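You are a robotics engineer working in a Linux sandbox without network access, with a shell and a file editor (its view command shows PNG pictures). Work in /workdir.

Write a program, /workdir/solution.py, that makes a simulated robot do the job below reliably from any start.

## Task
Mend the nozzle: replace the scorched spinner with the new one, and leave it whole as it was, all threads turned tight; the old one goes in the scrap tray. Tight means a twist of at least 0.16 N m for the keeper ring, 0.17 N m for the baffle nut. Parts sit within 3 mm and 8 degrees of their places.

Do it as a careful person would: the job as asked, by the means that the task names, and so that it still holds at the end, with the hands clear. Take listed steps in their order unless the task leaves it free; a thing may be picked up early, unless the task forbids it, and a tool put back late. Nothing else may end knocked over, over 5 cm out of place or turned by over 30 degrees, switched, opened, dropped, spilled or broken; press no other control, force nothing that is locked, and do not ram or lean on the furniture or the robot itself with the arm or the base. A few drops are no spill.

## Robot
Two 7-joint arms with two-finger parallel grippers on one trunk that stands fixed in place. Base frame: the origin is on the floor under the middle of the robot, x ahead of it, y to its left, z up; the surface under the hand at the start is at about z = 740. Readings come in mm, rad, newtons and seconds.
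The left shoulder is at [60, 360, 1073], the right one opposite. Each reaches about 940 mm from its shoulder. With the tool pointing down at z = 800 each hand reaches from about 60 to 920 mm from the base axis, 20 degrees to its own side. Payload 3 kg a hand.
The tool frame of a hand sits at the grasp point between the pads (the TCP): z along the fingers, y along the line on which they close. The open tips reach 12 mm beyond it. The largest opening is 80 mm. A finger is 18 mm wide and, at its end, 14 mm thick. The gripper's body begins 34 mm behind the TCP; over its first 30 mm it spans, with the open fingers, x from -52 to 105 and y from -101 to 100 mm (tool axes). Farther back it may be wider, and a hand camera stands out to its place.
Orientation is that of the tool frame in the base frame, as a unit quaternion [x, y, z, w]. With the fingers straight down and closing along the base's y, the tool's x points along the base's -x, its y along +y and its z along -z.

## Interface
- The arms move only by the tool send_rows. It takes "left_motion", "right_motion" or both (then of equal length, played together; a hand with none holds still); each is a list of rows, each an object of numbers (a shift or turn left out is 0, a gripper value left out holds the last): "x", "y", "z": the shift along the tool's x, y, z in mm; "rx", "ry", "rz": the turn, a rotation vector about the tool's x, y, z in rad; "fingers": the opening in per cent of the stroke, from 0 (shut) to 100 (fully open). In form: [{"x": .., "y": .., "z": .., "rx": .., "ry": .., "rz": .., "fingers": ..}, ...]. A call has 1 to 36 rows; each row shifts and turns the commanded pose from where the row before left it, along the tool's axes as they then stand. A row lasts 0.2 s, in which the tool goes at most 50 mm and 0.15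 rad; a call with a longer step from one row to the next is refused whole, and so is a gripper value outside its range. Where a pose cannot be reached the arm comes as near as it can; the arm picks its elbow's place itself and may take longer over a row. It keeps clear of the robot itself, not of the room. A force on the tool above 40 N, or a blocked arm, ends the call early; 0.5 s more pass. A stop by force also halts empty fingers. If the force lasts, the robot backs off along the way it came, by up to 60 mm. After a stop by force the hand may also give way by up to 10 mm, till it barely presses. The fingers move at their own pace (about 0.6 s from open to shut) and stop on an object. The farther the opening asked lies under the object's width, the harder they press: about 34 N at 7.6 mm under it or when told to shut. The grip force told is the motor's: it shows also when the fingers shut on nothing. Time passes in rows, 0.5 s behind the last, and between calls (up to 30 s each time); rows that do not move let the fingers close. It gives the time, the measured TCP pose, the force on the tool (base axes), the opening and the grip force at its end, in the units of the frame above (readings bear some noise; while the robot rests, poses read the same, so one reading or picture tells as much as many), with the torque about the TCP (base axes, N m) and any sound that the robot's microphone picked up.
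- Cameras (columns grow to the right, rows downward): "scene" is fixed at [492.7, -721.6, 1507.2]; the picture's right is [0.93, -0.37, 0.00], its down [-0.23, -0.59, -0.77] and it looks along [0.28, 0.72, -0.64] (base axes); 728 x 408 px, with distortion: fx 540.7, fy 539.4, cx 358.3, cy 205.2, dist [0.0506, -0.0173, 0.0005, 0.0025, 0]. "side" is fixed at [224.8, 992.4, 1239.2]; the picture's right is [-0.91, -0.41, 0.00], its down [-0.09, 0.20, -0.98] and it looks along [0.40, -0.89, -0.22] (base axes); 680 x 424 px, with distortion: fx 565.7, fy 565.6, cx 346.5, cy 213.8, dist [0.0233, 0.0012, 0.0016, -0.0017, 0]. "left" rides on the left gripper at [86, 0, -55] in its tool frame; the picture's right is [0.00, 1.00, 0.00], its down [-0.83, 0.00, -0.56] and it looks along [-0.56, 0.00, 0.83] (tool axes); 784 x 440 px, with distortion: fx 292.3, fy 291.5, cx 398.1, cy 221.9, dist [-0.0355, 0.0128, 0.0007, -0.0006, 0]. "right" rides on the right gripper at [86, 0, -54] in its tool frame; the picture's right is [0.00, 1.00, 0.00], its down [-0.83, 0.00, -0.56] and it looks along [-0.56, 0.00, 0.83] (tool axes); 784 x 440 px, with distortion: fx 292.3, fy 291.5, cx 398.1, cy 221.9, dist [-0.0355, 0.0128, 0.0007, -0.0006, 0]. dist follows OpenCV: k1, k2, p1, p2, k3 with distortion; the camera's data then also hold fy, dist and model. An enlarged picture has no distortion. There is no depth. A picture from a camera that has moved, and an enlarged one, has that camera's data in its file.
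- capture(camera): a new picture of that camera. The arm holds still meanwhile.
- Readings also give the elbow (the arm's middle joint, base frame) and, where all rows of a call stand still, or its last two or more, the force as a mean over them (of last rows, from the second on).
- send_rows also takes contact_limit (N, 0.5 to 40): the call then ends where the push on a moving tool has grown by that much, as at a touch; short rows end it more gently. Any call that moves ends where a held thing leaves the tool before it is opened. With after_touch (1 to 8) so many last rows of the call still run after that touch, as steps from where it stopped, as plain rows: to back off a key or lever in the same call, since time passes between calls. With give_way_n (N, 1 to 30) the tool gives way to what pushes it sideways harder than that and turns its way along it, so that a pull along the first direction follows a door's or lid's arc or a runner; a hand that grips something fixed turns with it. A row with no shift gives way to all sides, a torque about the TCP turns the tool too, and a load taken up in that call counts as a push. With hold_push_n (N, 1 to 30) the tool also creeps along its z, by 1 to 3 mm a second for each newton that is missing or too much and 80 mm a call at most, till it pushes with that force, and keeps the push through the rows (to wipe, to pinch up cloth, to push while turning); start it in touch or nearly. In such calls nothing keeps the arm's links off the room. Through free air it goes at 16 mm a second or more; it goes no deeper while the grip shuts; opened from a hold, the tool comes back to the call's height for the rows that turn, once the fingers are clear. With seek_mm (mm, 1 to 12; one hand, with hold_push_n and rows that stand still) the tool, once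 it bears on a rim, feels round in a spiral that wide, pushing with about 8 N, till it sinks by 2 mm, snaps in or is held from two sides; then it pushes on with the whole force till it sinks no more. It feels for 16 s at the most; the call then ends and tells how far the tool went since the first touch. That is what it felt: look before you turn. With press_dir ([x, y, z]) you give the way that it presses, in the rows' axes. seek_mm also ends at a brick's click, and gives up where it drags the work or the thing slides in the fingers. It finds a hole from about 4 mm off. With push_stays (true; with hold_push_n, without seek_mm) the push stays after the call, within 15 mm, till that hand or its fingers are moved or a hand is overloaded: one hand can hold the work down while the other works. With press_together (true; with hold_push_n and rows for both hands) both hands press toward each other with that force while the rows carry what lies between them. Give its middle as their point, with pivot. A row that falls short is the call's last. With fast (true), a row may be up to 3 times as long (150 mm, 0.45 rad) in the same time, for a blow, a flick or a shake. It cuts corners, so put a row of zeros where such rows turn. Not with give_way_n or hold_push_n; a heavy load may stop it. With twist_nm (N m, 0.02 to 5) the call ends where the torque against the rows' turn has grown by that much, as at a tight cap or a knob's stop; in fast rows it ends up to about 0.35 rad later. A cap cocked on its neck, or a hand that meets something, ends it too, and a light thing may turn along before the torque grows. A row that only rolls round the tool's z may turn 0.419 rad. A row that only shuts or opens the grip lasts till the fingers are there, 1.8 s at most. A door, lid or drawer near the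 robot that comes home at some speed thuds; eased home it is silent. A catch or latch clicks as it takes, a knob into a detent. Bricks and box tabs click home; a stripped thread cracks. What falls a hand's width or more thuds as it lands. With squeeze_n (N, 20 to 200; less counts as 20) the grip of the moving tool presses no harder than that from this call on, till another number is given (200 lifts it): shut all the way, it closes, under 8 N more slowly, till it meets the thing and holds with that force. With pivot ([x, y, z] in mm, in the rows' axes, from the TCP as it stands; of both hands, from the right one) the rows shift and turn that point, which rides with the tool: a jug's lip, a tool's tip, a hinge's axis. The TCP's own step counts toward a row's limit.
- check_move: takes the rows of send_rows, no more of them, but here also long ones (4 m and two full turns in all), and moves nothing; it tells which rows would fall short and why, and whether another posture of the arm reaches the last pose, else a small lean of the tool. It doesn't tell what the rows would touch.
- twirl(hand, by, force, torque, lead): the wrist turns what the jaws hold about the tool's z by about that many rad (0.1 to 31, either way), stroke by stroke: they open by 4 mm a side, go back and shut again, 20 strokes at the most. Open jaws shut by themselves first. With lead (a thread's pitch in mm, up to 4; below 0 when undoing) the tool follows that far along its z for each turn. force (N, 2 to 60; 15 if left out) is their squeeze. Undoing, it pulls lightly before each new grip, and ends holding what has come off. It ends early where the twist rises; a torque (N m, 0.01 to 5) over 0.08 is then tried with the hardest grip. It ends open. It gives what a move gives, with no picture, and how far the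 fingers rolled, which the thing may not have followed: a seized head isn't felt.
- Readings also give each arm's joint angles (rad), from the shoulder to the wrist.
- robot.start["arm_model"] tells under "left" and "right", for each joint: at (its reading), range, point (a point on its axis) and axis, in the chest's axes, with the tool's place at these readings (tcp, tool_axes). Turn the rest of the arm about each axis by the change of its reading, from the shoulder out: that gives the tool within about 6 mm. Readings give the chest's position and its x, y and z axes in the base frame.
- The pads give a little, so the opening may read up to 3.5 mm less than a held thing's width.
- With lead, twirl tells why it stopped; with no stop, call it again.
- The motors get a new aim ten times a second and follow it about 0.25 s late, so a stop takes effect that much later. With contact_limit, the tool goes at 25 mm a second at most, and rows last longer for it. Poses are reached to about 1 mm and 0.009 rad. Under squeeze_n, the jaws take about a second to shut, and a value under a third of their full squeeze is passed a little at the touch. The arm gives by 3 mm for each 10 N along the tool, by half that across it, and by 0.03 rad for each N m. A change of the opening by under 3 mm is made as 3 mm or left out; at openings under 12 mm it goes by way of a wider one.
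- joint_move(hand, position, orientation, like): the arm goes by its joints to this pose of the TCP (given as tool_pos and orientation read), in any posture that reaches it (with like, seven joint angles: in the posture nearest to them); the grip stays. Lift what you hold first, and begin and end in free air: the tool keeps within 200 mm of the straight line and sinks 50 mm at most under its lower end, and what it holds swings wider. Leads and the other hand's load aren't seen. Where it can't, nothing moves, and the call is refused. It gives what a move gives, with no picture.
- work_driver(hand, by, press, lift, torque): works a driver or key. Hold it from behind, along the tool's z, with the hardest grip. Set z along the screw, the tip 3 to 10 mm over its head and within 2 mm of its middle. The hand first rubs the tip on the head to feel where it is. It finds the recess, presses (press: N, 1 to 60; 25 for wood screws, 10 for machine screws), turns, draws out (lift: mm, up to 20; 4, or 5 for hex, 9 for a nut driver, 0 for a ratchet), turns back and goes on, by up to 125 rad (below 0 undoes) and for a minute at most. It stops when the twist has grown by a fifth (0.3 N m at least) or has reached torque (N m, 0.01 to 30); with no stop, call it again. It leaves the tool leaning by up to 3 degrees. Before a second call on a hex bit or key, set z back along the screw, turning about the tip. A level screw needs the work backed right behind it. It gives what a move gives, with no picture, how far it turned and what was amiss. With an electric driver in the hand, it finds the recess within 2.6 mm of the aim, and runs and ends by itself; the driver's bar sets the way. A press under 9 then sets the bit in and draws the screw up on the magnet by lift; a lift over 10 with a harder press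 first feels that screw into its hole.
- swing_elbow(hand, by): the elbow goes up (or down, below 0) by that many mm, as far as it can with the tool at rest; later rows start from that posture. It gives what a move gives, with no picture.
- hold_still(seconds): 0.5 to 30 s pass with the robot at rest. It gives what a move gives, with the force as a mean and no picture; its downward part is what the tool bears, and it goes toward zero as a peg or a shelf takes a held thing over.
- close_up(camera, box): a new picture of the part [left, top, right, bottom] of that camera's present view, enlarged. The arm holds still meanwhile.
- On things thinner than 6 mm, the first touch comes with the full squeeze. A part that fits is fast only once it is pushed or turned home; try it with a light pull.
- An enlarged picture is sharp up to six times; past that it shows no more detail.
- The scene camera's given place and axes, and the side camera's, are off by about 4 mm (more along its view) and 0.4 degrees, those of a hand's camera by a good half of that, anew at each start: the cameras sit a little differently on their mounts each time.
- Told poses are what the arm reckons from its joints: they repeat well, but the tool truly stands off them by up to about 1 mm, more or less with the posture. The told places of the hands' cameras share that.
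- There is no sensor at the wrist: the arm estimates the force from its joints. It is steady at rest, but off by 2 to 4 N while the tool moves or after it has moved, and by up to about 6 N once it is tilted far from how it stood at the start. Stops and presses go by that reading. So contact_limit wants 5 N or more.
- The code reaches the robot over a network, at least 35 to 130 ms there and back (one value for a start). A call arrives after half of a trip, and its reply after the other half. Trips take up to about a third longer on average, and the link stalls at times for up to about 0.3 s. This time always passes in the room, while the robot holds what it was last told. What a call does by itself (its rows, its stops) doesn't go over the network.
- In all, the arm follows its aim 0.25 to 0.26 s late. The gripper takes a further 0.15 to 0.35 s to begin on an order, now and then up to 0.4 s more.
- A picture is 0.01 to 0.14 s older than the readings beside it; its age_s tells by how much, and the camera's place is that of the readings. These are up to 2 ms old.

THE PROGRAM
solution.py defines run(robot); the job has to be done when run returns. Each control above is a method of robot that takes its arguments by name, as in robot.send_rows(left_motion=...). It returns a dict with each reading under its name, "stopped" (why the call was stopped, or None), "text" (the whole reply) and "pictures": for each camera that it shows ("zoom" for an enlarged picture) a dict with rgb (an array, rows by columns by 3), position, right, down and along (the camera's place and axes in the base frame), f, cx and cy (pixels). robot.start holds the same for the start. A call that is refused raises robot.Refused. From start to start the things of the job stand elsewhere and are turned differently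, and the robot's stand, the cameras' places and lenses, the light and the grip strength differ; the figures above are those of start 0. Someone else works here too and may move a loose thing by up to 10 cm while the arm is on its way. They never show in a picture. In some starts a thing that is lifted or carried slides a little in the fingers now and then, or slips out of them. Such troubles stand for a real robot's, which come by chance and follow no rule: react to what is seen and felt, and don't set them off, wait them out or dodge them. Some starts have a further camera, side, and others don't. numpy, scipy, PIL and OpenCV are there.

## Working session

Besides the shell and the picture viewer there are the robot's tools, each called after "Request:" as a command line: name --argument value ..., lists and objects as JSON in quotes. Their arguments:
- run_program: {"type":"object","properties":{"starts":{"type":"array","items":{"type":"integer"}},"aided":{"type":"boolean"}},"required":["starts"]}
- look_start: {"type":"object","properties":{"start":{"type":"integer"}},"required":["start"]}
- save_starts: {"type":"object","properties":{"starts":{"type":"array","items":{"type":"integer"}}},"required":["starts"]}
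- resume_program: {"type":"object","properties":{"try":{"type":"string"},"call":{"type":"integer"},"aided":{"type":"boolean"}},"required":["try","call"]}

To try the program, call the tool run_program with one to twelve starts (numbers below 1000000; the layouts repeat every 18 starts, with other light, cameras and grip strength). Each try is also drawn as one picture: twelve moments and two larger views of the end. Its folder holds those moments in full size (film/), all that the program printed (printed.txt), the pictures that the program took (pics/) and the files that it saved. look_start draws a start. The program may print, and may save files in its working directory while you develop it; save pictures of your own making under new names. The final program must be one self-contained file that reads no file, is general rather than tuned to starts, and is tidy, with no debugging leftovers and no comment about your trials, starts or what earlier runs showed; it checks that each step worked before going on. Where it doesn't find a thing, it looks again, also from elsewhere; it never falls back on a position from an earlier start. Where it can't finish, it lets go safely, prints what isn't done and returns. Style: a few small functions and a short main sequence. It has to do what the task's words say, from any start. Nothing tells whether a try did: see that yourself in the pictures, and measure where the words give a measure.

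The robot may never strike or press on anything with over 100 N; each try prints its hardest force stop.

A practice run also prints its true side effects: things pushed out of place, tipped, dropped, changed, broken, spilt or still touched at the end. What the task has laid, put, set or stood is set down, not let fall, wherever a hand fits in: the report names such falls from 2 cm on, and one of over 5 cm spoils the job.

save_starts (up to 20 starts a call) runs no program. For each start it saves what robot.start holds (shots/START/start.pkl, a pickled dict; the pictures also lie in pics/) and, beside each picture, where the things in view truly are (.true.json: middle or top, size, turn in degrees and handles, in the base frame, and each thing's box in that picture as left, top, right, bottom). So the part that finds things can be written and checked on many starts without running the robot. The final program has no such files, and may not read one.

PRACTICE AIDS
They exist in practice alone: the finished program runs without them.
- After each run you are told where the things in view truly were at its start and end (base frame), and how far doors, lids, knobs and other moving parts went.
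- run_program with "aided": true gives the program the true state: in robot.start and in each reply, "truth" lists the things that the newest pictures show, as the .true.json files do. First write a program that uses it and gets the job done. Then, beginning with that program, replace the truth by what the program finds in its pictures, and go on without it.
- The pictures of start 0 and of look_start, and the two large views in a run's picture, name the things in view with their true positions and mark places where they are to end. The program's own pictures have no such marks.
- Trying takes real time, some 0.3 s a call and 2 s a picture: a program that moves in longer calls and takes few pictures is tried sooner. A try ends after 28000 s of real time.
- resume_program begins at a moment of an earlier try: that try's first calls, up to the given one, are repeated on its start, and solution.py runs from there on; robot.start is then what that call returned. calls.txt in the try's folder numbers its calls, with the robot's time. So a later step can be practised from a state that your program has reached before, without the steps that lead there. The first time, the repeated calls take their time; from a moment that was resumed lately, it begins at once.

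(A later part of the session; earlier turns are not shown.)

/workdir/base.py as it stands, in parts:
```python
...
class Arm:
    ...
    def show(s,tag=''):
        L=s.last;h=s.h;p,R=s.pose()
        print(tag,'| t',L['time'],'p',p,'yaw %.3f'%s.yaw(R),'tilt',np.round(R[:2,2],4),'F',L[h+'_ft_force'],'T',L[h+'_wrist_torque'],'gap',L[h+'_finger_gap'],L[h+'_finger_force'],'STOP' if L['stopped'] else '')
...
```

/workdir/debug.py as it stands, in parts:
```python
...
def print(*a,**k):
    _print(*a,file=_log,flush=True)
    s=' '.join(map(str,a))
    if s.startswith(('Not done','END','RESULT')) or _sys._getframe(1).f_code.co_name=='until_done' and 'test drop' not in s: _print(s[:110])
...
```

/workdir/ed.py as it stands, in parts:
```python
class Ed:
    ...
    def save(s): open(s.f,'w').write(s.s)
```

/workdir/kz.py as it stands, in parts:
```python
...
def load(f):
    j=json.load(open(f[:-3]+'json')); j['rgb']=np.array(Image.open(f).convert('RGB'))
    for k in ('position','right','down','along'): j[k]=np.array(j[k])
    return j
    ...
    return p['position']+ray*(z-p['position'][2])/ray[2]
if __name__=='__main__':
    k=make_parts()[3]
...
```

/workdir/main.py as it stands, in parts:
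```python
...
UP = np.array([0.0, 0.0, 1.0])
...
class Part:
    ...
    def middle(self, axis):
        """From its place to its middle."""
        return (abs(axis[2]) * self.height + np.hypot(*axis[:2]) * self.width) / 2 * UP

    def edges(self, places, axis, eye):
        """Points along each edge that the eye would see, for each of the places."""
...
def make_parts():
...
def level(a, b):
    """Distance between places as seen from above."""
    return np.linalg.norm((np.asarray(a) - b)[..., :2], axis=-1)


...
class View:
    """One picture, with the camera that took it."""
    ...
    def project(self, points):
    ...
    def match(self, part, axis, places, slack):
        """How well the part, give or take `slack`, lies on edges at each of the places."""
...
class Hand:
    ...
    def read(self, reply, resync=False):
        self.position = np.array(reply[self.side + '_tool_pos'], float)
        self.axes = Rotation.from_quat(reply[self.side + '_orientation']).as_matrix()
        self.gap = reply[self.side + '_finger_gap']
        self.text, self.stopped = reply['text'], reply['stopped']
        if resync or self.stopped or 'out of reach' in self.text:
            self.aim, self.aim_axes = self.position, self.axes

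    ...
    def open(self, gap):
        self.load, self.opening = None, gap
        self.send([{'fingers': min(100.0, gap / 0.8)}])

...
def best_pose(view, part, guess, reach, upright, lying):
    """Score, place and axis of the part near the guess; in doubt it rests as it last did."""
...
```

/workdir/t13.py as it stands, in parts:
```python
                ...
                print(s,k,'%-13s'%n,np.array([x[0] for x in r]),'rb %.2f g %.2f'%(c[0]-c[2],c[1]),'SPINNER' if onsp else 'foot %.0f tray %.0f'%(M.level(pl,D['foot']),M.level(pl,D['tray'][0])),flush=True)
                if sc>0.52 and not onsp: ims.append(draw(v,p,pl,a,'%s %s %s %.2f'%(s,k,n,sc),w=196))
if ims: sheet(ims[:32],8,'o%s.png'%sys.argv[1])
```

```bash
cd /workdir && cat > mg2.py <<'E'
import glob,re,collections,numpy as np,sys
D=collections.defaultdict(list)
for f in sorted(glob.glob('runs/%s_*/log.txt'%sys.argv[1])):
    L=open(f).read().split('\n'); mode=None
    for i,l in enumerate(L[:-1]):
        if l.startswith('PROBED'): mode=None
        elif l.startswith('PROBE'): mode={1:'close',-1:'high',0:'search'}[int(float(l.split()[-1]))]
        m=re.match(r'\s+FIT\d+ (inspect|search) ([a-z ]+?) \[.*?score ([\d.-]+).*err \[(.*?)\] tilt (\d+)',l)
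        a=re.match(r'\s+alt \[-0\. -0\. -1\.\].*?score ([\d.]+) err \[(.*?)\]',L[i+1])
        if not m or not a or not mode: continue
        e=np.array(m[4].split(),float); e2=np.array(a[2].split(),float)
        if min(np.hypot(*e[:2]),np.hypot(*e2[:2]))>6: continue
        D[m[2],mode,int(m[5])].append((round(float(m[3])-float(a[1]),2),max(float(m[3]),float(a[1]))))
for k in sorted(D):
    x=np.array(sorted(D[k]))
    print(k,len(x),'margin %.2f .. %.2f .. %.2f'%(x[0,0],np.median(x[:,0]),x[-1,0]),'best score min %.2f'%x[:,1].min())
E
python3 mg2.py 053
```

```text
('baffle nut', 'close', 0) 12 margin -0.01 .. 0.03 .. 0.12 best score min 0.82
('baffle nut', 'close', 180) 8 margin -0.15 .. -0.12 .. -0.09 best score min 0.89
('baffle nut', 'high', 0) 12 margin 0.01 .. 0.07 .. 0.12 best score min 0.81
('baffle nut', 'high', 180) 8 margin -0.06 .. -0.02 .. 0.03 best score min 0.71
('baffle nut', 'search', 0) 24 margin 0.00 .. 0.03 .. 0.10 best score min 0.80
('baffle nut', 'search', 180) 16 margin -0.09 .. -0.03 .. 0.02 best score min 0.72
('keeper ring', 'close', 0) 12 margin 0.31 .. 0.37 .. 0.42 best score min 0.93
('keeper ring', 'close', 180) 10 margin -0.07 .. -0.01 .. 0.03 best score min 0.84
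('keeper ring', 'high', 0) 12 margin 0.29 .. 0.32 .. 0.34 best score min 0.93
('keeper ring', 'high', 180) 10 margin -0.15 .. -0.11 .. -0.08 best score min 0.87
('keeper ring', 'search', 0) 24 margin 0.27 .. 0.31 .. 0.35 best score min 0.76
('keeper ring', 'search', 180) 19 margin -0.17 .. -0.14 .. -0.09 best score min 0.63
('new spinner', 'close', 0) 12 margin 0.41 .. 0.66 .. 0.76 best score min 0.95
('new spinner', 'close', 90) 6 margin -0.04 .. 0.01 .. 0.04 best score min 0.18
('new spinner', 'close', 180) 2 margin -0.45 .. -0.45 .. -0.44 best score min 1.04
('new spinner', 'high', 0) 11 margin 0.41 .. 0.50 .. 0.64 best score min 0.98
('new spinner', 'high', 65) 1 margin -0.02 .. -0.02 .. -0.02 best score min 0.11
('new spinner', 'high', 180) 2 margin -0.29 .. -0.26 .. -0.23 best score min 1.07
('new spinner', 'search', 0) 13 margin 0.32 .. 0.38 .. 0.43 best score min 0.98
('new spinner', 'search', 90) 8 margin -0.02 .. 0.03 .. 0.12 best score min 0.18
('new spinner', 'search', 180) 4 margin -0.20 .. -0.17 .. -0.12 best score min 1.05
('rubber bumper', 'close', 0) 10 margin 0.40 .. 0.45 .. 0.49 best score min 0.91
('rubber bumper', 'close', 180) 8 margin -0.43 .. -0.35 .. -0.07 best score min 0.37
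('rubber bumper', 'high', 0) 10 margin 0.50 .. 0.55 .. 0.58 best score min 0.94
('rubber bumper', 'high', 180) 8 margin -0.37 .. -0.35 .. -0.04 best score min 0.37
('rubber bumper', 'search', 0) 20 margin 0.51 .. 0.58 .. 0.65 best score min 0.94
('rubber bumper', 'search', 180) 20 margin -0.45 .. -0.28 .. -0.07 best score min 0.41
```

```bash
cd /workdir && grep -n -m1 -E "no pose|does not reach" runs/053_start504/log.txt; n=$(grep -n -m1 -E "^(probe|flip): " runs/053_start504/log.txt | cut -d: -f1); sed -n "$((n-60)),$((n+30))p" runs/053_start504/log.txt | grep -v "alt \[" | uniq | cut -c1-260 | awk '/check:/{c++; if(c>3) next} !/check:/{c=0} {print}'
```

```text
255:probe: the arm does not reach there
 grasp keeper ring #160
 choose keeper ring #160
  plan (array([570.24, -63.08, 757.12]), np.float64(0.7499999999999984), -0.45)
    #162 511s send_ right=1 [572.6, -60.5, 815.0] yaw 0.60 lean -0.00 F [-2.0, 0.4, 1.1] gap 53.1 
    #163 513s send_ right=8 [573.1, -60.8, 951.5] yaw 0.60 lean -0.00 F [-0.7, 2.0, 0.2] gap 53.1 
    #164 514s send_ right=5 [549.9, -82.5, 951.2] yaw 0.75 lean -0.45 F [-1.3, -0.2, 0.4] gap 53.1 
    #165 521s send_ right=30 conta=10 [553.7, -78.9, 806.4] yaw 0.75 lean -0.45 F [-1.1, 0.2, 0.5] gap 53.1 
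    #166 525s send_ right=14 conta=8 [570.7, -62.8, 757.5] yaw 0.75 lean -0.45 F [-0.9, -1.0, 0.3] gap 53.1 
    #167 526s send_ right=1 squee=200 [570.5, -62.7, 757.5] yaw 0.75 lean -0.45 F [-0.9, -0.7, 0.3] gap 37.4 
 lift keeper ring #167
    #168 527s send_ right=2 [564.5, -68.5, 775.1] yaw 0.75 lean -0.45 F [-1.9, 1.2, -1.2] gap 37.4 
 park #168
 choose keeper ring #168
  plan (array([566.38, -53.04, 765.01]), np.float64(2.2499999999999973), 0.95)
    #170 531s send_ right=11 [550.2, -82.5, 969.5] yaw 0.76 lean -0.45 F [-1.3, 0.8, -1.3] gap 37.4 
    #171 536s send_ right=21 [522.6, 2.6, 969.0] yaw 2.25 lean 0.95 F [0.5, 0.3, 0.1] gap 37.4 
    #172 543s send_ right=36 conta=10 [535.6, -14.0, 801.8] yaw 2.25 lean 0.95 F [-0.7, 1.5, -0.7] gap 37.4 
    #173 546s send_ right=10 conta=10 [558.9, -43.7, 774.7] yaw 2.25 lean 0.94 F [0.2, 1.1, 0.0] gap 37.4 
    #174 548s send_ right=12 conta=6 [563.8, -49.0, 765.4] yaw 2.25 lean 0.95 F [1.1, -1.4, 0.6] gap 37.4 >> stopped in row 9 (right hand): touch
    #175 549s send_ right=1 [563.8, -49.1, 765.3] yaw 2.25 lean 0.95 F [1.3, -1.2, 0.2] gap 50.6 
    #176 551s send_ right=4 [548.1, -30.2, 782.1] yaw 2.25 lean 0.95 F [-0.3, 0.6, 0.2] gap 50.6 
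 choose keeper ring #176
  plan (array([571.61, -58.67, 766.6 ]), np.float64(2.2499999999999973), -0.45)
 choose keeper ring #177
  plan (array([571.61, -58.67, 766.6 ]), np.float64(2.2499999999999973), -0.45)
    #180 554s send_ right=10 [518.2, 5.5, 952.6] yaw 2.25 lean 0.95 F [1.1, -0.6, 0.1] gap 50.6 
    #181 556s send_ right=8 [569.1, -55.1, 952.3] yaw 2.25 lean -0.00 F [-1.1, 0.1, -0.6] gap 50.6 
  FIT21 inspect keeper ring [569.77 -49.61 740.4 ] score 0.32 d_guess [0.35 6.35 0.  ] err [  4.77   5.39 -11.1 ] tilt 90 yaw 39.0
 grasp keeper ring #183
 choose keeper ring #183
  plan (array([567.51, -58.52, 766.6 ]), np.float64(2.2499999999999973), -0.45)
    #185 559s send_ right=1 [569.9, -55.2, 952.2] yaw 2.25 lean -0.00 F [-1.1, 0.5, -0.3] gap 53.4 
    #186 560s send_ right=4 [582.3, -75.8, 952.9] yaw 2.25 lean -0.45 F [-0.8, 0.5, 0.4] gap 53.4 
    #187 567s send_ right=29 conta=10 [582.4, -76.9, 816.0] yaw 2.25 lean -0.45 F [-1.5, -1.2, 0.6] gap 53.4 
    #188 570s send_ right=14 conta=8 [566.9, -58.8, 766.4] yaw 2.25 lean -0.45 F [-0.1, 0.7, 0.7] gap 53.4 
    #189 572s send_ right=1 squee=200 [566.9, -58.9, 766.3] yaw 2.25 lean -0.45 F [-0.2, 0.4, 0.7] gap 37.1 
 lift keeper ring #189
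    #190 573s send_ right=2 [572.4, -65.1, 784.1] yaw 2.25 lean -0.44 F [-0.5, -0.2, -1.7] gap 37.1 
 park #190
 choose keeper ring #190
  plan (array([576.05, -57.23, 760.93]), np.float64(0.5999999999999985), 0.7)
    #192 576s send_ right=10 [582.6, -77.1, 966.8] yaw 2.25 lean -0.45 F [-0.2, -0.2, -1.8] gap 37.1 
    #193 581s send_ right=21 [613.6, -31.7, 966.6] yaw 0.60 lean 0.70 F [-0.6, 0.7, -1.2] gap 37.1 
    #194 589s send_ right=36 conta=10 [603.3, -38.2, 798.0] yaw 0.60 lean 0.70 F [1.0, 1.0, 0.0] gap 37.1 
    #195 591s send_ right=7 conta=10 [586.6, -49.4, 773.8] yaw 0.60 lean 0.70 F [1.0, 0.7, -1.5] gap 37.1 
    #196 593s send_ right=13 conta=6 [581.9, -53.2, 763.1] yaw 0.60 lean 0.70 F [0.3, 0.9, 0.8] gap 37.1 >> stopped in row 9 (right hand): touch
    #197 594s send_ right=1 [581.9, -53.2, 763.0] yaw 0.60 lean 0.70 F [0.5, 0.8, 0.6] gap 50.2 
    #198 596s send_ right=4 [597.8, -42.1, 786.4] yaw 0.60 lean 0.70 F [-0.2, -0.2, -1.0] gap 50.2 
PROBE keeper ring 1.0
 choose keeper ring #198
  plan (array([577.85, -55.97, 761.4 ]), np.float64(0.5999999999999985), 0.0)
    #200 599s send_ right=9 [616.3, -29.1, 951.9] yaw 0.60 lean 0.70 F [1.6, -0.2, -0.3] gap 50.2 
    #201 600s send_ right=6 [616.9, -30.1, 952.3] yaw 0.60 lean 0.64 F [0.4, 1.0, 0.5] gap 50.2 >> right hand out of reach, approached as far as the arm can: row 1 (row 1: joint 4 at its end (1 is at the shoulder); short by 6.0 mm and 0.07 rad)
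probe: the arm does not reach there
 empty_hands #201
    #202 600s send_ right=1 [616.9, -30.1, 952.4] yaw 0.60 lean 0.64 F [0.4, 0.9, 0.4] gap 50.2 
PROBE keeper ring 1.0
 choose keeper ring #202
      check: right hand would fall short: row 3, 4, 5, 6, 7, 8, 9 (row 3: joint 4 at its end (1 is at the shoulder); short by 18.0 mm and 0.209
      check: right hand would fall short: row 3, 4, 5, 6, 7, 8, 9, 10 (row 3: joint 4 at its end (1 is at the shoulder); short by 14.0 mm and 0
      check: right hand would fall short: row 3, 4, 5, 6, 7, 8, 9, 10, 11 (row 3: joint 4 at its end (1 is at the shoulder); short by 11.0 mm a
```

```bash
cd /workdir && cat > show.sh <<'E'
# show.sh log 'start pattern' 'end pattern' : compact view
awk -v a="$2" -v b="$3" '$0~a{on=1} on{print} on&&b!=""&&$0~b&&!($0~a){exit}' $1 | awk '/alt \[/{ if(!(n++<1)) {last=$0; next} } !/alt \[/{if(last!="")print last; last=""; n=0} /check:/{if(c++>0) next} !/check:/{c=0} {print}' | cut -c1-${4:-190}
E
for s in 422 500; do echo == $s; bash show.sh runs/053_start$s/log.txt "grasp new spinner" "PROBE new spinner" | grep -v -E "^    #|choose|COLOUR" | head -50; done; grep -h -A1 "FIT.* rubber bumper.*tilt 180" runs/053_*/log.txt | grep -E "alt" | awk '{print $(NF>0?0:0)}' | grep -o "score [0-9.]*" | sort | uniq -c | head -30; grep -l "score 0.37" runs/053_*/log.txt
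```

```text
== 422
 grasp new spinner #318
  plan (array([471.99, 125.42, 757.12]), np.float64(0.8999999999999984), -0.45)
 lift new spinner #325
 park #326
  plan (array([393.94, -41.19, 769.53]), np.float64(1.7999999999999978), 0.95)
  plan (array([396.15, -48.5 , 771.1 ]), np.float64(1.7999999999999978), -0.45)
  plan (array([396.15, -48.5 , 771.1 ]), np.float64(1.7999999999999978), -0.45)
  FIT42 inspect new spinner [402.51 -44.71 740.4 ] score 0.21 d_guess [7.15 0.4  0.  ] err [  1.51  -5.71 -15.6 ] tilt 90 yaw -166.0
      alt [-0. -0. -1.] [403.31 -46.46 740.4 ] score 0.22 err [  2.31  -7.46 -15.6 ]
      alt [ 0.23 -0.97  0.  ] [404.36 -43.61 740.4 ] score 0.43 err [ 3.36 -4.61 -0.1 ]
 search new spinner #341
  FIT43 search new spinner [771.55  96.   740.4 ] score 0.62 d_guess [-0.45  0.    0.  ] err [370.55 135.   -15.6 ] tilt 90 yaw -166.0
      alt [-0. -0. -1.] [767.45  92.85 740.4 ] score 0.42 err [366.45 131.85 -15.6 ]
  FIT44 search new spinner [797.   -40.75 740.4 ] score 0.63 d_guess [-1.   -0.75  0.  ] err [396.    -1.75 -15.6 ] tilt 90 yaw -166.0
      alt [-0. -0. -1.] [791.75 -38.75 740.4 ] score 0.48 err [390.75   0.25 -15.6 ]
  FIT45 search new spinner [410.4 -48.8 740.4] score 0.19 d_guess [10.4 -2.8  0. ] err [  9.4  -9.8 -15.6] tilt 90 yaw -166.0
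      alt [-0. -0. -1.] [404.95 -32.25 740.4 ] score 0.19 err [  3.95   6.75 -15.6 ]
  FIT46 search new spinner [683.3  109.25 740.4 ] score 0.54 d_guess [-0.7  -0.75  0.  ] err [282.3  148.25 -15.6 ] tilt 90 yaw -166.0
      alt [-0. -0. -1.] [683.25 105.25 740.4 ] score 0.41 err [282.25 144.25 -15.6 ]
  FIT47 search new spinner [870.85  95.25 740.4 ] score 0.61 d_guess [-5.15 -4.75  0.  ] err [469.85 134.25 -15.6 ] tilt 90 yaw -166.0
      alt [-0. -0. -1.] [862.    91.75 740.4 ] score 0.53 err [461.   130.75 -15.6 ]
  FIT48 search new spinner [400.4  -28.25 740.4 ] score 0.25 d_guess [-5.6   7.75  0.  ] err [ -0.6   10.75 -15.6 ] tilt 90 yaw -166.0
      alt [-0. -0. -1.] [404.2 -33.5 740.4] score 0.21 err [  3.2   5.5 -15.6]
 look_round new spinner #358
  FIT49 <genexpr> new spinner [660.6   9.5 879.4] score 0.37 d_guess [ 1.55  0.6  -2.  ] err [259.6   48.5  127.74] tilt 90 yaw -166.0
      alt [-0.19 -0.04  0.98] [659.68  10.19 877.9 ] score 0.43 err [258.68  49.19 126.24]
      alt [0. 0. 1.] [660.4   10.35 880.7 ] score 0.53 err [259.4   49.35 124.7 ]
  FIT50 inspect new spinner [660.6   9.8 880.4] score 0.55 d_guess [ 0.8 -0.4 -8.2] err [259.6  48.8 124.4] tilt 90 yaw -166.0
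PROBE new spinner 1.0
== 500
 grasp new spinner #322
  plan (array([623.16,   7.48, 757.12]), np.float64(0.1499999999999988), -0.45)
 lift new spinner #329
 park #330
  plan (array([ 552.64, -279.09,  769.16]), np.float64(-1.5000000000000002), 0.95)
  plan (array([ 552.41, -271.74,  771.1 ]), np.float64(-1.5000000000000002), -0.45)
  plan (array([ 552.41, -271.74,  771.1 ]), np.float64(-1.5000000000000002), -0.45)
  FIT45 inspect new spinner [ 538.66 -286.36  740.4 ] score 0.17 d_guess [-14.   -11.15   0.  ] err [-10.34  -5.36 -15.6 ] tilt 90 yaw -176.0
      alt [-0. -0. -1.] [ 551.21 -262.61  740.4 ] score 0.18 err [  2.21  18.39 -15.6 ]
      alt [-0.07  1.    0.  ] [ 549.91 -273.56  740.4 ] score 0.43 err [ 0.91  7.44 -0.1 ]
 search new spinner #345
  FIT46 search new spinner [855.6  -64.85 740.4 ] score 0.66 d_guess [-0.4   1.15  0.  ] err [306.6  216.15 -15.6 ] tilt 90 yaw -176.0
      alt [-0. -0. -1.] [850.15 -65.75 740.4 ] score 0.51 err [301.15 215.25 -15.6 ]
  FIT47 search new spinner [ 554.   -295.15  740.4 ] score 0.28 d_guess [ 0.   -9.15  0.  ] err [  5.   -14.15 -15.6 ] tilt 90 yaw -176.0
      alt [-0. -0. -1.] [ 553.45 -281.25  740.4 ] score 0.21 err [  4.45  -0.25 -15.6 ]
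      alt [-0.07  1.    0.  ] [ 550.1  -272.95  740.4 ] score 0.42 err [ 1.1   8.05 -0.1 ]
  FIT48 search new spinner [ 719.75 -323.6   740.4 ] score 0.40 d_guess [1.75 2.4  0.  ] err [170.75 -42.6  -15.6 ] tilt 90 yaw -176.0
      alt [-0. -0. -1.] [ 714.45 -315.2   740.4 ] score 0.46 err [165.45 -34.2  -15.6 ]
  FIT49 search new spinner [ 552.05 -295.4   740.4 ] score 0.39 d_guess [-3.95  8.6   0.  ] err [  3.05 -14.4  -15.6 ] tilt 90 yaw -176.0
      alt [-0. -0. -1.] [ 553.3  -290.15  740.4 ] score 0.22 err [  4.3   -9.15 -15.6 ]
  FIT50 search new spinner [832.85  92.85 740.4 ] score 0.64 d_guess [0.85 0.85 0.  ] err [283.85 373.85 -15.6 ] tilt 90 yaw -176.0
      alt [-0. -0. -1.] [827.75  85.4  740.4 ] score 0.52 err [278.75 366.4  -15.6 ]
  FIT51 search new spinner [ 563.25 -274.4   740.4 ] score 0.21 d_guess [11.25 -0.4   0.  ] err [ 14.25   6.6  -15.6 ] tilt 90 yaw -176.0
      alt [-0. -0. -1.] [ 553.3 -276.2  740.4] score 0.22 err [  4.3   4.8 -15.6]
  FIT52 search new spinner [766.75 -51.75 740.4 ] score 0.51 d_guess [-1.25  0.25  0.  ] err [217.75 229.25 -15.6 ] tilt 90 yaw -176.0
      alt [-0. -0. -1.] [762.85 -54.6  740.4 ] score 0.42 err [213.85 226.4  -15.6 ]
  FIT53 search new spinner [ 945.65 -353.4   740.4 ] score 0.40 d_guess [1.65 0.6  0.  ] err [396.65 -72.4  -15.6 ] tilt 90 yaw -176.0
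      alt [-0. -0. -1.] [ 938.45 -352.25  740.4 ] score 0.34 err [389.45 -71.25 -15.6 ]
  FIT54 search new spinner [ 556.   -285.25  740.4 ] score 0.23 d_guess [ 2.   -3.25  0.  ] err [  7.    -4.25 -15.6 ] tilt 90 yaw -176.0
      alt [-0. -0. -1.] [ 557.   -283.45  740.4 ] score 0.18 err [  8.    -2.45 -15.6 ]
      alt [-0.23  0.97  0.  ] [ 557.   -271.65  740.4 ] score 0.43 err [ 8.    9.35 -0.1 ]
  FIT55 search new spinner [ 744.4  -300.85  740.4 ] score 0.41 d_guess [ 8.4  -2.85  0.  ] err [195.4  -19.85 -15.6 ] tilt 90 yaw -176.0
      alt [-0. -0. -1.] [ 728.45 -294.6   740.4 ] score 0.52 err [179.45 -13.6  -15.6 ]
  FIT56 search new spinner [ 553.6 -296.   740.4] score 0.26 d_guess [-8.4 -6.   0. ] err [  4.6 -15.  -15.6] tilt 90 yaw -176.0
      alt [-0. -0. -1.] [ 561.85 -292.    740.4 ] score 0.17 err [ 12.85 -11.   -15.6 ]
 look_round new spinner #367
  FIT57 <genexpr> new spinner [710.68 -89.59 876.4 ] score 0.41 d_guess [ 1.85 -0.6  -2.  ] err [161.68 191.41 128.29] tilt 90 yaw -176.0
      alt [-0.14  0.24  0.96] [710.7  -89.55 876.4 ] score 0.43 err [161.7  191.45 126.57]
      alt [0. 0. 1.] [710.4 -88.9 881.2] score 0.55 err [161.4 192.1 125.2]
  FIT58 inspect new spinner [710.55 -89.15 880.5 ] score 0.58 d_guess [ 0.25  0.15 -8.1 ] err [161.55 191.85 124.5 ] tilt 90 yaw -176.0
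PROBE new spinner 1.0
      1 score 0.12
      2 score 0.17
      1 score 0.18
      1 score 0.20
      1 score 0.26
      1 score 0.27
      2 score 0.28
      1 score 0.29
      1 score 0.36
      2 score 0.37
      1 score 0.41
      1 score 0.45
      2 score 0.67
      1 score 0.68
      1 score 0.71
      1 score 0.72
      4 score 0.74
      2 score 0.75
      2 score 0.77
      3 score 0.81
      2 score 0.82
      3 score 0.84
      4 score 0.85
      3 score 0.87
      2 score 0.88
      1 score 0.89
      1 score 0.91
      1 score 0.92
runs/053_start422/log.txt
runs/053_start500/log.txt
runs/053_start501/log.txt
runs/053_start503/log.txt
runs/053_start508/log.txt
runs/053_start510/log.txt
```

```bash
cd /workdir && cat > solution.py <<'E'
import numpy as np
def run(robot):
    rep=robot.start
    print(rep['right_tool_pos'],rep['right_joint angles'],rep['right_elbow'],rep['text'][-200:])
    print(rep['arm_model']['right']['at'])
E
```

```text
(no output)
```

Request:
resume_program --try "053_start504" --call 201 --aided true

```text
start 504: the program ran to its end; ended at 600 s after 0 calls; force stops 0; side effects: none; picture: runs/054_start504/film.png
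truly, at the start (base frame, mm): spinner middle [686.0, -49.0, 748.0], turned -42.0 degrees; baffle disc middle [760.0, -190.0, 909.0], turned -20.0 degrees; keeper ring middle [760.0, -190.0, 897.0], turned -20.0 degrees; baffle nut middle [760.0, -190.0, 919.0], turned -20.0 degrees; rubber bumper middle [760.0, -190.0, 883.0], turned -20.0 degrees; scrap top [828.0, -35.0, 744.0], turned 116.0 degrees
truly, at the end (base frame, mm): spinner middle [686.0, -49.0, 748.0], turned -42.0 degrees; baffle disc middle [625.0, -325.0, 744.0], turned -28.0 degrees; keeper ring middle [574.0, -59.0, 748.0], turned -112.0 degrees; baffle nut middle [708.0, -372.0, 746.0], turned -179.0 degrees; rubber bumper middle [570.0, -195.0, 767.0], turned -3.0 degrees; scorched spinner middle [760.0, -190.0, 888.0], turned -20.0 degrees; scrap top [828.0, -35.0, 744.0], turned 116.0 degrees; scrap tray middle [828.0, -35.0, 755.0], turned 116.0 degrees
[616.8, -30.2, 952.5] [0.52, 1.386, 0.457, 0.096, -0.475, 2.311, -0.045] [322.9, -167.1, 1058.9] ort by 6.0 mm and 0.07 rad)
right joints allow a turn about the tool's z of: [2.094, -3.491]
chest position: [-0.1, -0.2, 1072.9]
chest axes: [[1.0, -0.0001, 0.0], [0.0001, 1.0, 0.0], [0.0, 0.0, 1.0]]
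[0.03962, -0.38921, 0.07714, 2.14728, 0.02967, 1.38265, 0.10524]
```

```bash
cd /workdir && n=$(grep -n -m1 "flip: the fingers closed to 15" runs/053_start509/log.txt | cut -d: -f1); sed -n "$((n-14)),$((n+75))p" runs/053_start509/log.txt > /tmp/x.log; bash show.sh /tmp/x.log "." "" 170 | grep -v -E "choose|COLOUR|FIT.*search|alt \[" | head -60; echo ==== 503; n=$(grep -n -m1 -i -E "above 40|force on the tool (rose|exceed|was)|stopped.*force" runs/053_start503/log.txt | cut -d: -f1); echo $n; grep -n ">> " runs/053_start503/log.txt | grep -v -E "touch$|twirl" | cut -c1-260 | head
```

```text
    #648 901s send_ right=23 [420.8, -236.3, 951.6] yaw 3.00 lean 0.01 F [-1.8, 1.2, 0.9] gap 79.8 
  FIT47 inspect new spinner [ 408.1  -222.82  740.1 ] score 0.18 d_guess [-13.45  14.     0.  ] err [ -8.9    9.18 -15.9 ] tilt 90 yaw -99.0
 grasp new spinner #650
  plan (array([ 422.83, -234.66,  756.82]), np.float64(1.1999999999999982), -0.45)
    #652 903s send_ right=1 [420.9, -236.0, 951.8] yaw 3.00 lean 0.01 F [-1.1, 1.5, 1.2] gap 61.8 
    #653 907s send_ right=17 [411.6, -260.6, 951.3] yaw 1.19 lean -0.45 F [-0.6, -0.7, 0.6] gap 61.8 
    #654 916s send_ right=30 conta=10 [413.9, -255.9, 806.3] yaw 1.20 lean -0.45 F [0.8, -1.3, 1.7] gap 61.8 
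    #655 919s send_ right=14 conta=8 [422.6, -234.0, 756.2] yaw 1.20 lean -0.45 F [0.6, -1.3, 0.9] gap 61.8 
    #656 921s send_ right=1 squee=200 [422.6, -234.2, 756.7] yaw 1.20 lean -0.45 F [0.7, -0.5, 1.1] gap 15.0 
flip: the fingers closed to 15.0 mm, not on the part
 empty_hands #656
    #657 922s send_ right=1 [422.6, -234.2, 756.7] yaw 1.20 lean -0.45 F [0.6, -0.5, 1.1] gap 62.4 
    #658 925s send_ right=11 [411.8, -260.0, 952.9] yaw 1.20 lean -0.45 F [-0.5, -1.3, 1.7] gap 62.4 
  plan (array([ 421.22, -229.45,  756.82]), np.float64(-0.6000000000000008), -0.45)
  plan (array([ 421.22, -229.45,  756.82]), np.float64(-0.6000000000000008), -0.45)
    #662 931s send_ right=17 [423.3, -231.0, 952.5] yaw -0.60 lean 0.00 F [1.2, 0.3, 1.0] gap 62.4 
  FIT48 inspect new spinner [ 435.95 -223.42  740.1 ] score 0.23 d_guess [11.85  8.    0.  ] err [  6.95  -7.42 -15.9 ] tilt 90 yaw -112.0
 search new spinner #664
    #665 933s send_ right=6 [559.6, -130.5, 1079.9] yaw 0.00 lean 0.14 F [-0.4, -0.1, 1.4] gap 62.4 
    #666 934s send_ right=1 [559.2, -130.2, 1079.7] yaw 0.00 lean 0.14 F [-0.2, 0.3, 1.1] gap 80.0 
    #670 938s send_ right=6 [519.6, 90.1, 1080.2] yaw 0.00 lean 0.15 F [-0.2, 1.1, -0.2] gap 80.0 
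  plan (array([ 427.73, -214.62,  770.8 ]), np.float64(-0.30000000000000093), -0.45)
  plan (array([ 427.73, -214.62,  770.8 ]), np.float64(-0.30000000000000093), -0.45)
    #676 942s send_ right=9 [430.8, -215.5, 951.5] yaw -0.30 lean -0.00 F [0.9, 1.0, 1.0] gap 80.0 
  FIT52 inspect new spinner [ 439.55 -217.5   740.1 ] score 0.25 d_guess [ 8.5  -1.85  0.  ] err [ 10.55  -1.5  -15.9 ] tilt 90 yaw -112.0
 grasp new spinner #678
  plan (array([ 426.42, -213.99,  756.82]), np.float64(-0.45000000000000084), -0.45)
    #680 945s send_ right=1 [430.7, -214.9, 951.6] yaw -0.30 lean -0.00 F [0.6, 1.0, 0.4] gap 62.0 
    #681 946s send_ right=5 [401.6, -201.9, 952.0] yaw -0.45 lean -0.45 F [1.6, -1.2, -0.6] gap 62.0 
    #682 953s send_ right=30 conta=10 [405.0, -203.4, 806.2] yaw -0.45 lean -0.45 F [0.6, 0.6, 0.2] gap 62.0 
    #683 956s send_ right=14 conta=8 [426.4, -213.6, 757.4] yaw -0.45 lean -0.45 F [1.2, -1.1, 0.7] gap 62.0 
    #684 958s send_ right=1 squee=200 [426.3, -213.6, 757.5] yaw -0.45 lean -0.45 F [1.1, -1.1, 0.6] gap 46.3 
 lift new spinner #684
    #685 959s send_ right=3 [418.7, -210.0, 775.4] yaw -0.45 lean -0.45 F [-0.7, 0.3, 0.8] gap 46.3 
 park #685
  plan (array([ 638.61, -418.6 ,  769.91]), np.float64(-1.5000000000000002), 0.95)
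    #687 962s send_ right=11 [401.1, -201.0, 974.3] yaw -0.45 lean -0.45 F [0.7, -0.1, -0.5] gap 46.3 
    #688 967s send_ right=18 [643.3, -482.2, 975.3] yaw -1.50 lean 0.95 F [0.4, -2.3, 2.6] gap 46.2 
    #689 974s send_ right=36 conta=10 [641.5, -465.4, 805.3] yaw -1.50 lean 0.95 F [-0.4, -2.8, 1.9] gap 46.3 
    #690 977s send_ right=9 conta=10 [639.4, -431.8, 781.0] yaw -1.50 lean 0.95 F [0.7, -2.3, 2.3] gap 46.3 
    #691 980s send_ right=13 conta=6 [638.8, -418.5, 760.9] yaw -1.50 lean 0.95 F [-1.3, -2.7, 3.1] gap 46.3 
flip: the bench was not felt
 empty_hands #691
 park #691
  plan (array([ 638.61, -418.6 ,  769.91]), np.float64(-1.5000000000000002), 0.95)
    #693 982s send_ right=2 [638.8, -431.8, 779.4] yaw -1.50 lean 0.95 F [-0.3, -1.0, 2.3] gap 46.3 
    #694 985s send_ right=12 conta=6 [638.0, -419.4, 760.0] yaw -1.50 lean 0.95 F [0.1, -1.4, 2.8] gap 46.3 
flip: the bench was not felt
 empty_hands #694
 park #694
  plan (array([ 638.61, -418.6 ,  769.91]), np.float64(-1.5000000000000002), 0.95)
    #696 989s send_ right=13 [643.6, -495.1, 973.2] yaw -1.50 lean 0.95 F [0.7, -1.6, 2.1] gap 46.3 
    #697 989s send_ right=1 [643.8, -481.7, 973.8] yaw -1.50 lean 0.95 F [-0.2, -2.0, 3.9] gap 46.3 
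    #698 997s send_ right=36 conta=10 [641.8, -464.5, 804.8] yaw -1.50 lean 0.95 F [1.0, -1.5, 2.7] gap 46.3 
    #699 1000s send_ right=9 conta=10 [640.4, -430.6, 780.0] yaw -1.50 lean 0.95 F [-2.8, -2.6, 1.1] gap 46.3 
    #700 1003s send_ right=12 conta=6 [639.2, -418.5, 760.9] yaw -1.50 lean 0.95 F [0.9, -3.4, 3.0] gap 46.3 
flip: the bench was not felt
 empty_hands #700
==== 503
585
55:    #52 66s send_ right=18 conta=30 [760.1, -40.5, 983.9] yaw -0.00 lean -0.00 F [-1.0, -0.6, -3.0] gap 58.4 >> heard: pop
585:    #406 899s send_ right=1 squee=200 [566.6, -43.1, 773.1] yaw 0.60 lean -0.45 F [0.7, -0.3, 1.4] gap 40.2 >> stops so far: 1, the hardest at 40 N / stopped in row 1 (right hand): the force on the tool passed its limit at 40 N (the readings are from after
587:    #407 900s send_ right=3 [559.4, -47.7, 791.6] yaw 0.60 lean -0.45 F [0.2, -1.7, -0.8] gap 31.1 >> stops so far: 1, the hardest at 40 N
591:    #409 904s send_ right=11 [549.8, -54.2, 976.2] yaw 0.60 lean -0.45 F [-0.6, -0.8, -2.0] gap 31.1 >> stops so far: 1, the hardest at 40 N
592:    #410 909s send_ right=24 [590.2, -92.0, 977.0] yaw -1.20 lean 0.95 F [-0.8, -1.2, -1.5] gap 31.1 >> stops so far: 1, the hardest at 40 N
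593:    #411 917s send_ right=36 conta=10 [586.2, -80.9, 805.0] yaw -1.20 lean 0.95 F [-0.4, -0.4, 0.5] gap 31.1 >> stops so far: 1, the hardest at 40 N
594:    #412 919s send_ right=7 conta=10 [576.6, -56.8, 787.1] yaw -1.20 lean 0.95 F [0.2, -1.0, -1.7] gap 31.1 >> stops so far: 1, the hardest at 40 N
596:    #414 923s send_ right=1 [574.2, -50.9, 777.9] yaw -1.20 lean 0.95 F [-0.9, -0.8, 1.9] gap 71.3 >> stops so far: 1, the hardest at 40 N
597:    #415 924s send_ right=4 [583.6, -73.9, 795.0] yaw -1.20 lean 0.95 F [-1.5, 0.5, -2.7] gap 71.1 >> stops so far: 1, the hardest at 40 N
602:    #419 927s send_ right=9 [593.5, -99.1, 951.3] yaw -1.20 lean 0.95 F [-1.0, -1.4, -0.1] gap 71.1 >> stops so far: 1, the hardest at 40 N
```

```bash
cd /workdir && cat > ov.py <<'E'
import glob,pickle,numpy as np,sys
from PIL import Image, ImageDraw
from main import *
P={p.name:p for p in make_parts()}
def view(d):
    cam,eye=d['views'][-1]; return View(cam,eye-np.asarray(cam['position']))
def tile(v,part,pl,ax,label,S=380):
    c=v.project(pl+part.middle(ax)); R=int((part.width*.85)*v.camera['f']/np.linalg.norm(pl-v.eye)); c=c.astype(int)
    im=Image.fromarray(v.camera['rgb']).crop((c[0]-R,c[1]-R,c[0]+R,c[1]+R)).resize((S,S),Image.LANCZOS); d=ImageDraw.Draw(im)
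    for pts in part.edges(pl[None],ax,v.eye):
        for u in (v.project(pts)[0]-c+R+.5)*S/2/R: d.ellipse((*(u-1.3),*(u+1.3)),fill=(255,0,0) if part.name!='rubber bumper' else (0,255,0))
    d.text((3,3),label,fill=(255,255,0)); return im
def sheet(tiles,out,cols=4):
    S=tiles[0].width; M=Image.new('RGB',(S*cols,S*((len(tiles)+cols-1)//cols)))
    for i,t in enumerate(tiles): M.paste(t,((i%cols)*S,(i//cols)*S))
    M.save(out)
def cases(pat,name,lo,hi):
    for f in sorted(glob.glob(pat)):
        d=pickle.load(open(f,'rb')); t=d['truth']
        if d['name']==name and t and lo<=t['tilt']<=hi and d['who'] in('inspect','search') and level(np.array(t['centre']),d['guess'])<20 and t['centre'][2]<800: yield f,d
if __name__=='__main__':
    part=P['new spinner']; T=[]
    for f,d in cases('runs/053_*/fit*.pkl','new spinner',80,100):
        v=view(d); part.axis=UP
        s,pl,ax=best_pose(v,part,d['guess'],(14,14,0),False,True)
        e=pl[:2]-d['truth']['centre'][:2]
        print(f[9:],d['who'],'%.2f'%s,ax.round(2),e.round(1),d['truth']['yaw'])
        T.append(tile(v,part,pl,ax,'%s %s %.2f'%(f[9:],d['who'],s)))
    sheet(T[::max(1,len(T)//12)][:12],'ov.png')
E
python3 ov.py
```

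```text
start422/fit042.pkl inspect 0.60 [-0.26  0.97  0.  ] [0.8 1.8] -166.0
start422/fit045.pkl search 0.54 [-0.26  0.97  0.  ] [1.1 0.2] -166.0
start422/fit048.pkl search 0.75 [-0.26  0.97  0.  ] [1.4 0.5] -166.0
start422/fit055.pkl search 0.55 [-0.26  0.97  0.  ] [1.1 0.8] -166.0
start422/fit058.pkl search 0.76 [-0.26  0.97  0.  ] [1.4 0.4] -166.0
start500/fit045.pkl inspect 0.50 [ 0.1  -0.99  0.  ] [-0.1 -0.1] -176.0
start500/fit047.pkl search 0.57 [ 0.05 -1.    0.  ] [2.  0.8] -176.0
start500/fit051.pkl search 0.55 [ 0.05 -1.    0.  ] [3.  1.2] -176.0
start500/fit054.pkl search 0.46 [ 0.05 -1.    0.  ] [1.9 1.8] -176.0
start500/fit056.pkl search 0.62 [ 0.05 -1.    0.  ] [ 2.5 -0.1] -176.0
start500/fit062.pkl search 0.60 [ 0.05 -1.    0.  ] [2.  0.6] -176.0
start500/fit066.pkl search 0.54 [ 0.05 -1.    0.  ] [3.1 1.4] -176.0
start500/fit069.pkl search 0.46 [ 0.05 -1.    0.  ] [1.9 1.6] -176.0
start500/fit071.pkl search 0.59 [ 0.05 -1.    0.  ] [ 2.7 -0.1] -176.0
start502/fit063.pkl inspect 0.47 [-0.59  0.81  0.  ] [-2.4  6.2] -146.0
start503/fit048.pkl inspect 0.58 [ 0.5  -0.87  0.  ] [-1.3 -1.5] -151.0
start503/fit049.pkl search 0.51 [ 0.5  -0.87  0.  ] [-0.1 -1. ] -151.0
start503/fit051.pkl search 0.63 [ 0.5  -0.87  0.  ] [ 0.6 -1.4] -151.0
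start503/fit053.pkl search 0.53 [ 0.45 -0.89  0.  ] [ 0.4 -0.6] -151.0
start503/fit055.pkl search 0.55 [ 0.5  -0.87  0.  ] [-0.4 -1. ] -151.0
start503/fit060.pkl search 0.53 [ 0.5  -0.87  0.  ] [-0.4 -1.4] -151.0
start503/fit061.pkl search 0.66 [ 0.5  -0.87  0.  ] [ 0.5 -0.9] -151.0
start506/fit049.pkl inspect 0.62 [-0.1   0.99  0.  ] [ 1.7 -1.1] 5.0
start507/fit042.pkl inspect 0.58 [0.05 1.   0.  ] [-0.6  1.4] -4.0
start507/fit044.pkl search 0.76 [0.05 1.   0.  ] [0.6 1.6] -4.0
start507/fit046.pkl search 0.53 [0. 1. 0.] [0.1 3.1] -4.0
start507/fit047.pkl search 0.60 [0.05 1.   0.  ] [0.5 2.6] -4.0
start507/fit050.pkl search 0.71 [0.05 1.   0.  ] [0.4 1.5] -4.0
start507/fit056.pkl search 0.55 [0.05 1.   0.  ] [ 0.4 -7. ] -4.0
start507/fit058.pkl search 0.63 [0.05 1.   0.  ] [-0.2  3. ] -4.0
start509/fit041.pkl inspect 0.63 [-0.99  0.16  0.  ] [0.  2.3] -99.0
start509/fit043.pkl search 0.74 [-0.99  0.16  0.  ] [ 1.1 -0.7] -99.0
start509/fit044.pkl inspect 0.63 [-0.99  0.16  0.  ] [0.  2.1] -99.0
start509/fit046.pkl search 0.73 [-0.99  0.16  0.  ] [ 1.5 -0.3] -99.0
start509/fit047.pkl inspect 0.64 [-0.99  0.16  0.  ] [0.  2.5] -99.0
start509/fit048.pkl inspect 0.36 [ 0.93 -0.36  0.  ] [ 6.5 -1.8] -112.0
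start509/fit050.pkl search 0.59 [-0.93  0.36  0.  ] [1.3 0.2] -112.0
start509/fit051.pkl search 0.65 [-0.93  0.36  0.  ] [2.  0.3] -112.0
start509/fit052.pkl inspect 0.50 [-0.93  0.36  0.  ] [0.5 0.5] -112.0
start509/fit056.pkl search 0.48 [-0.45 -0.89  0.  ] [1.  1.1] 151.0
start509/fit057.pkl search 0.72 [-0.5  -0.87  0.  ] [ 3.  -0.6] 151.0
start510/fit051.pkl inspect 0.54 [ 0.05 -1.    0.  ] [ 0.1 -0.2] 4.0
start510/fit052.pkl search 0.67 [ 0.05 -1.    0.  ] [1.8 1.2] 4.0
start510/fit056.pkl search 0.70 [ 0.05 -1.    0.  ] [2.2 1.5] 4.0
start510/fit058.pkl search 0.61 [ 0.05 -1.    0.  ] [1.8 1.4] 4.0
start510/fit063.pkl search 0.45 [ 0. -1.  0.] [1.9 1.5] 4.0
start510/fit065.pkl search 0.69 [ 0.05 -1.    0.  ] [2.1 1.2] 4.0
```

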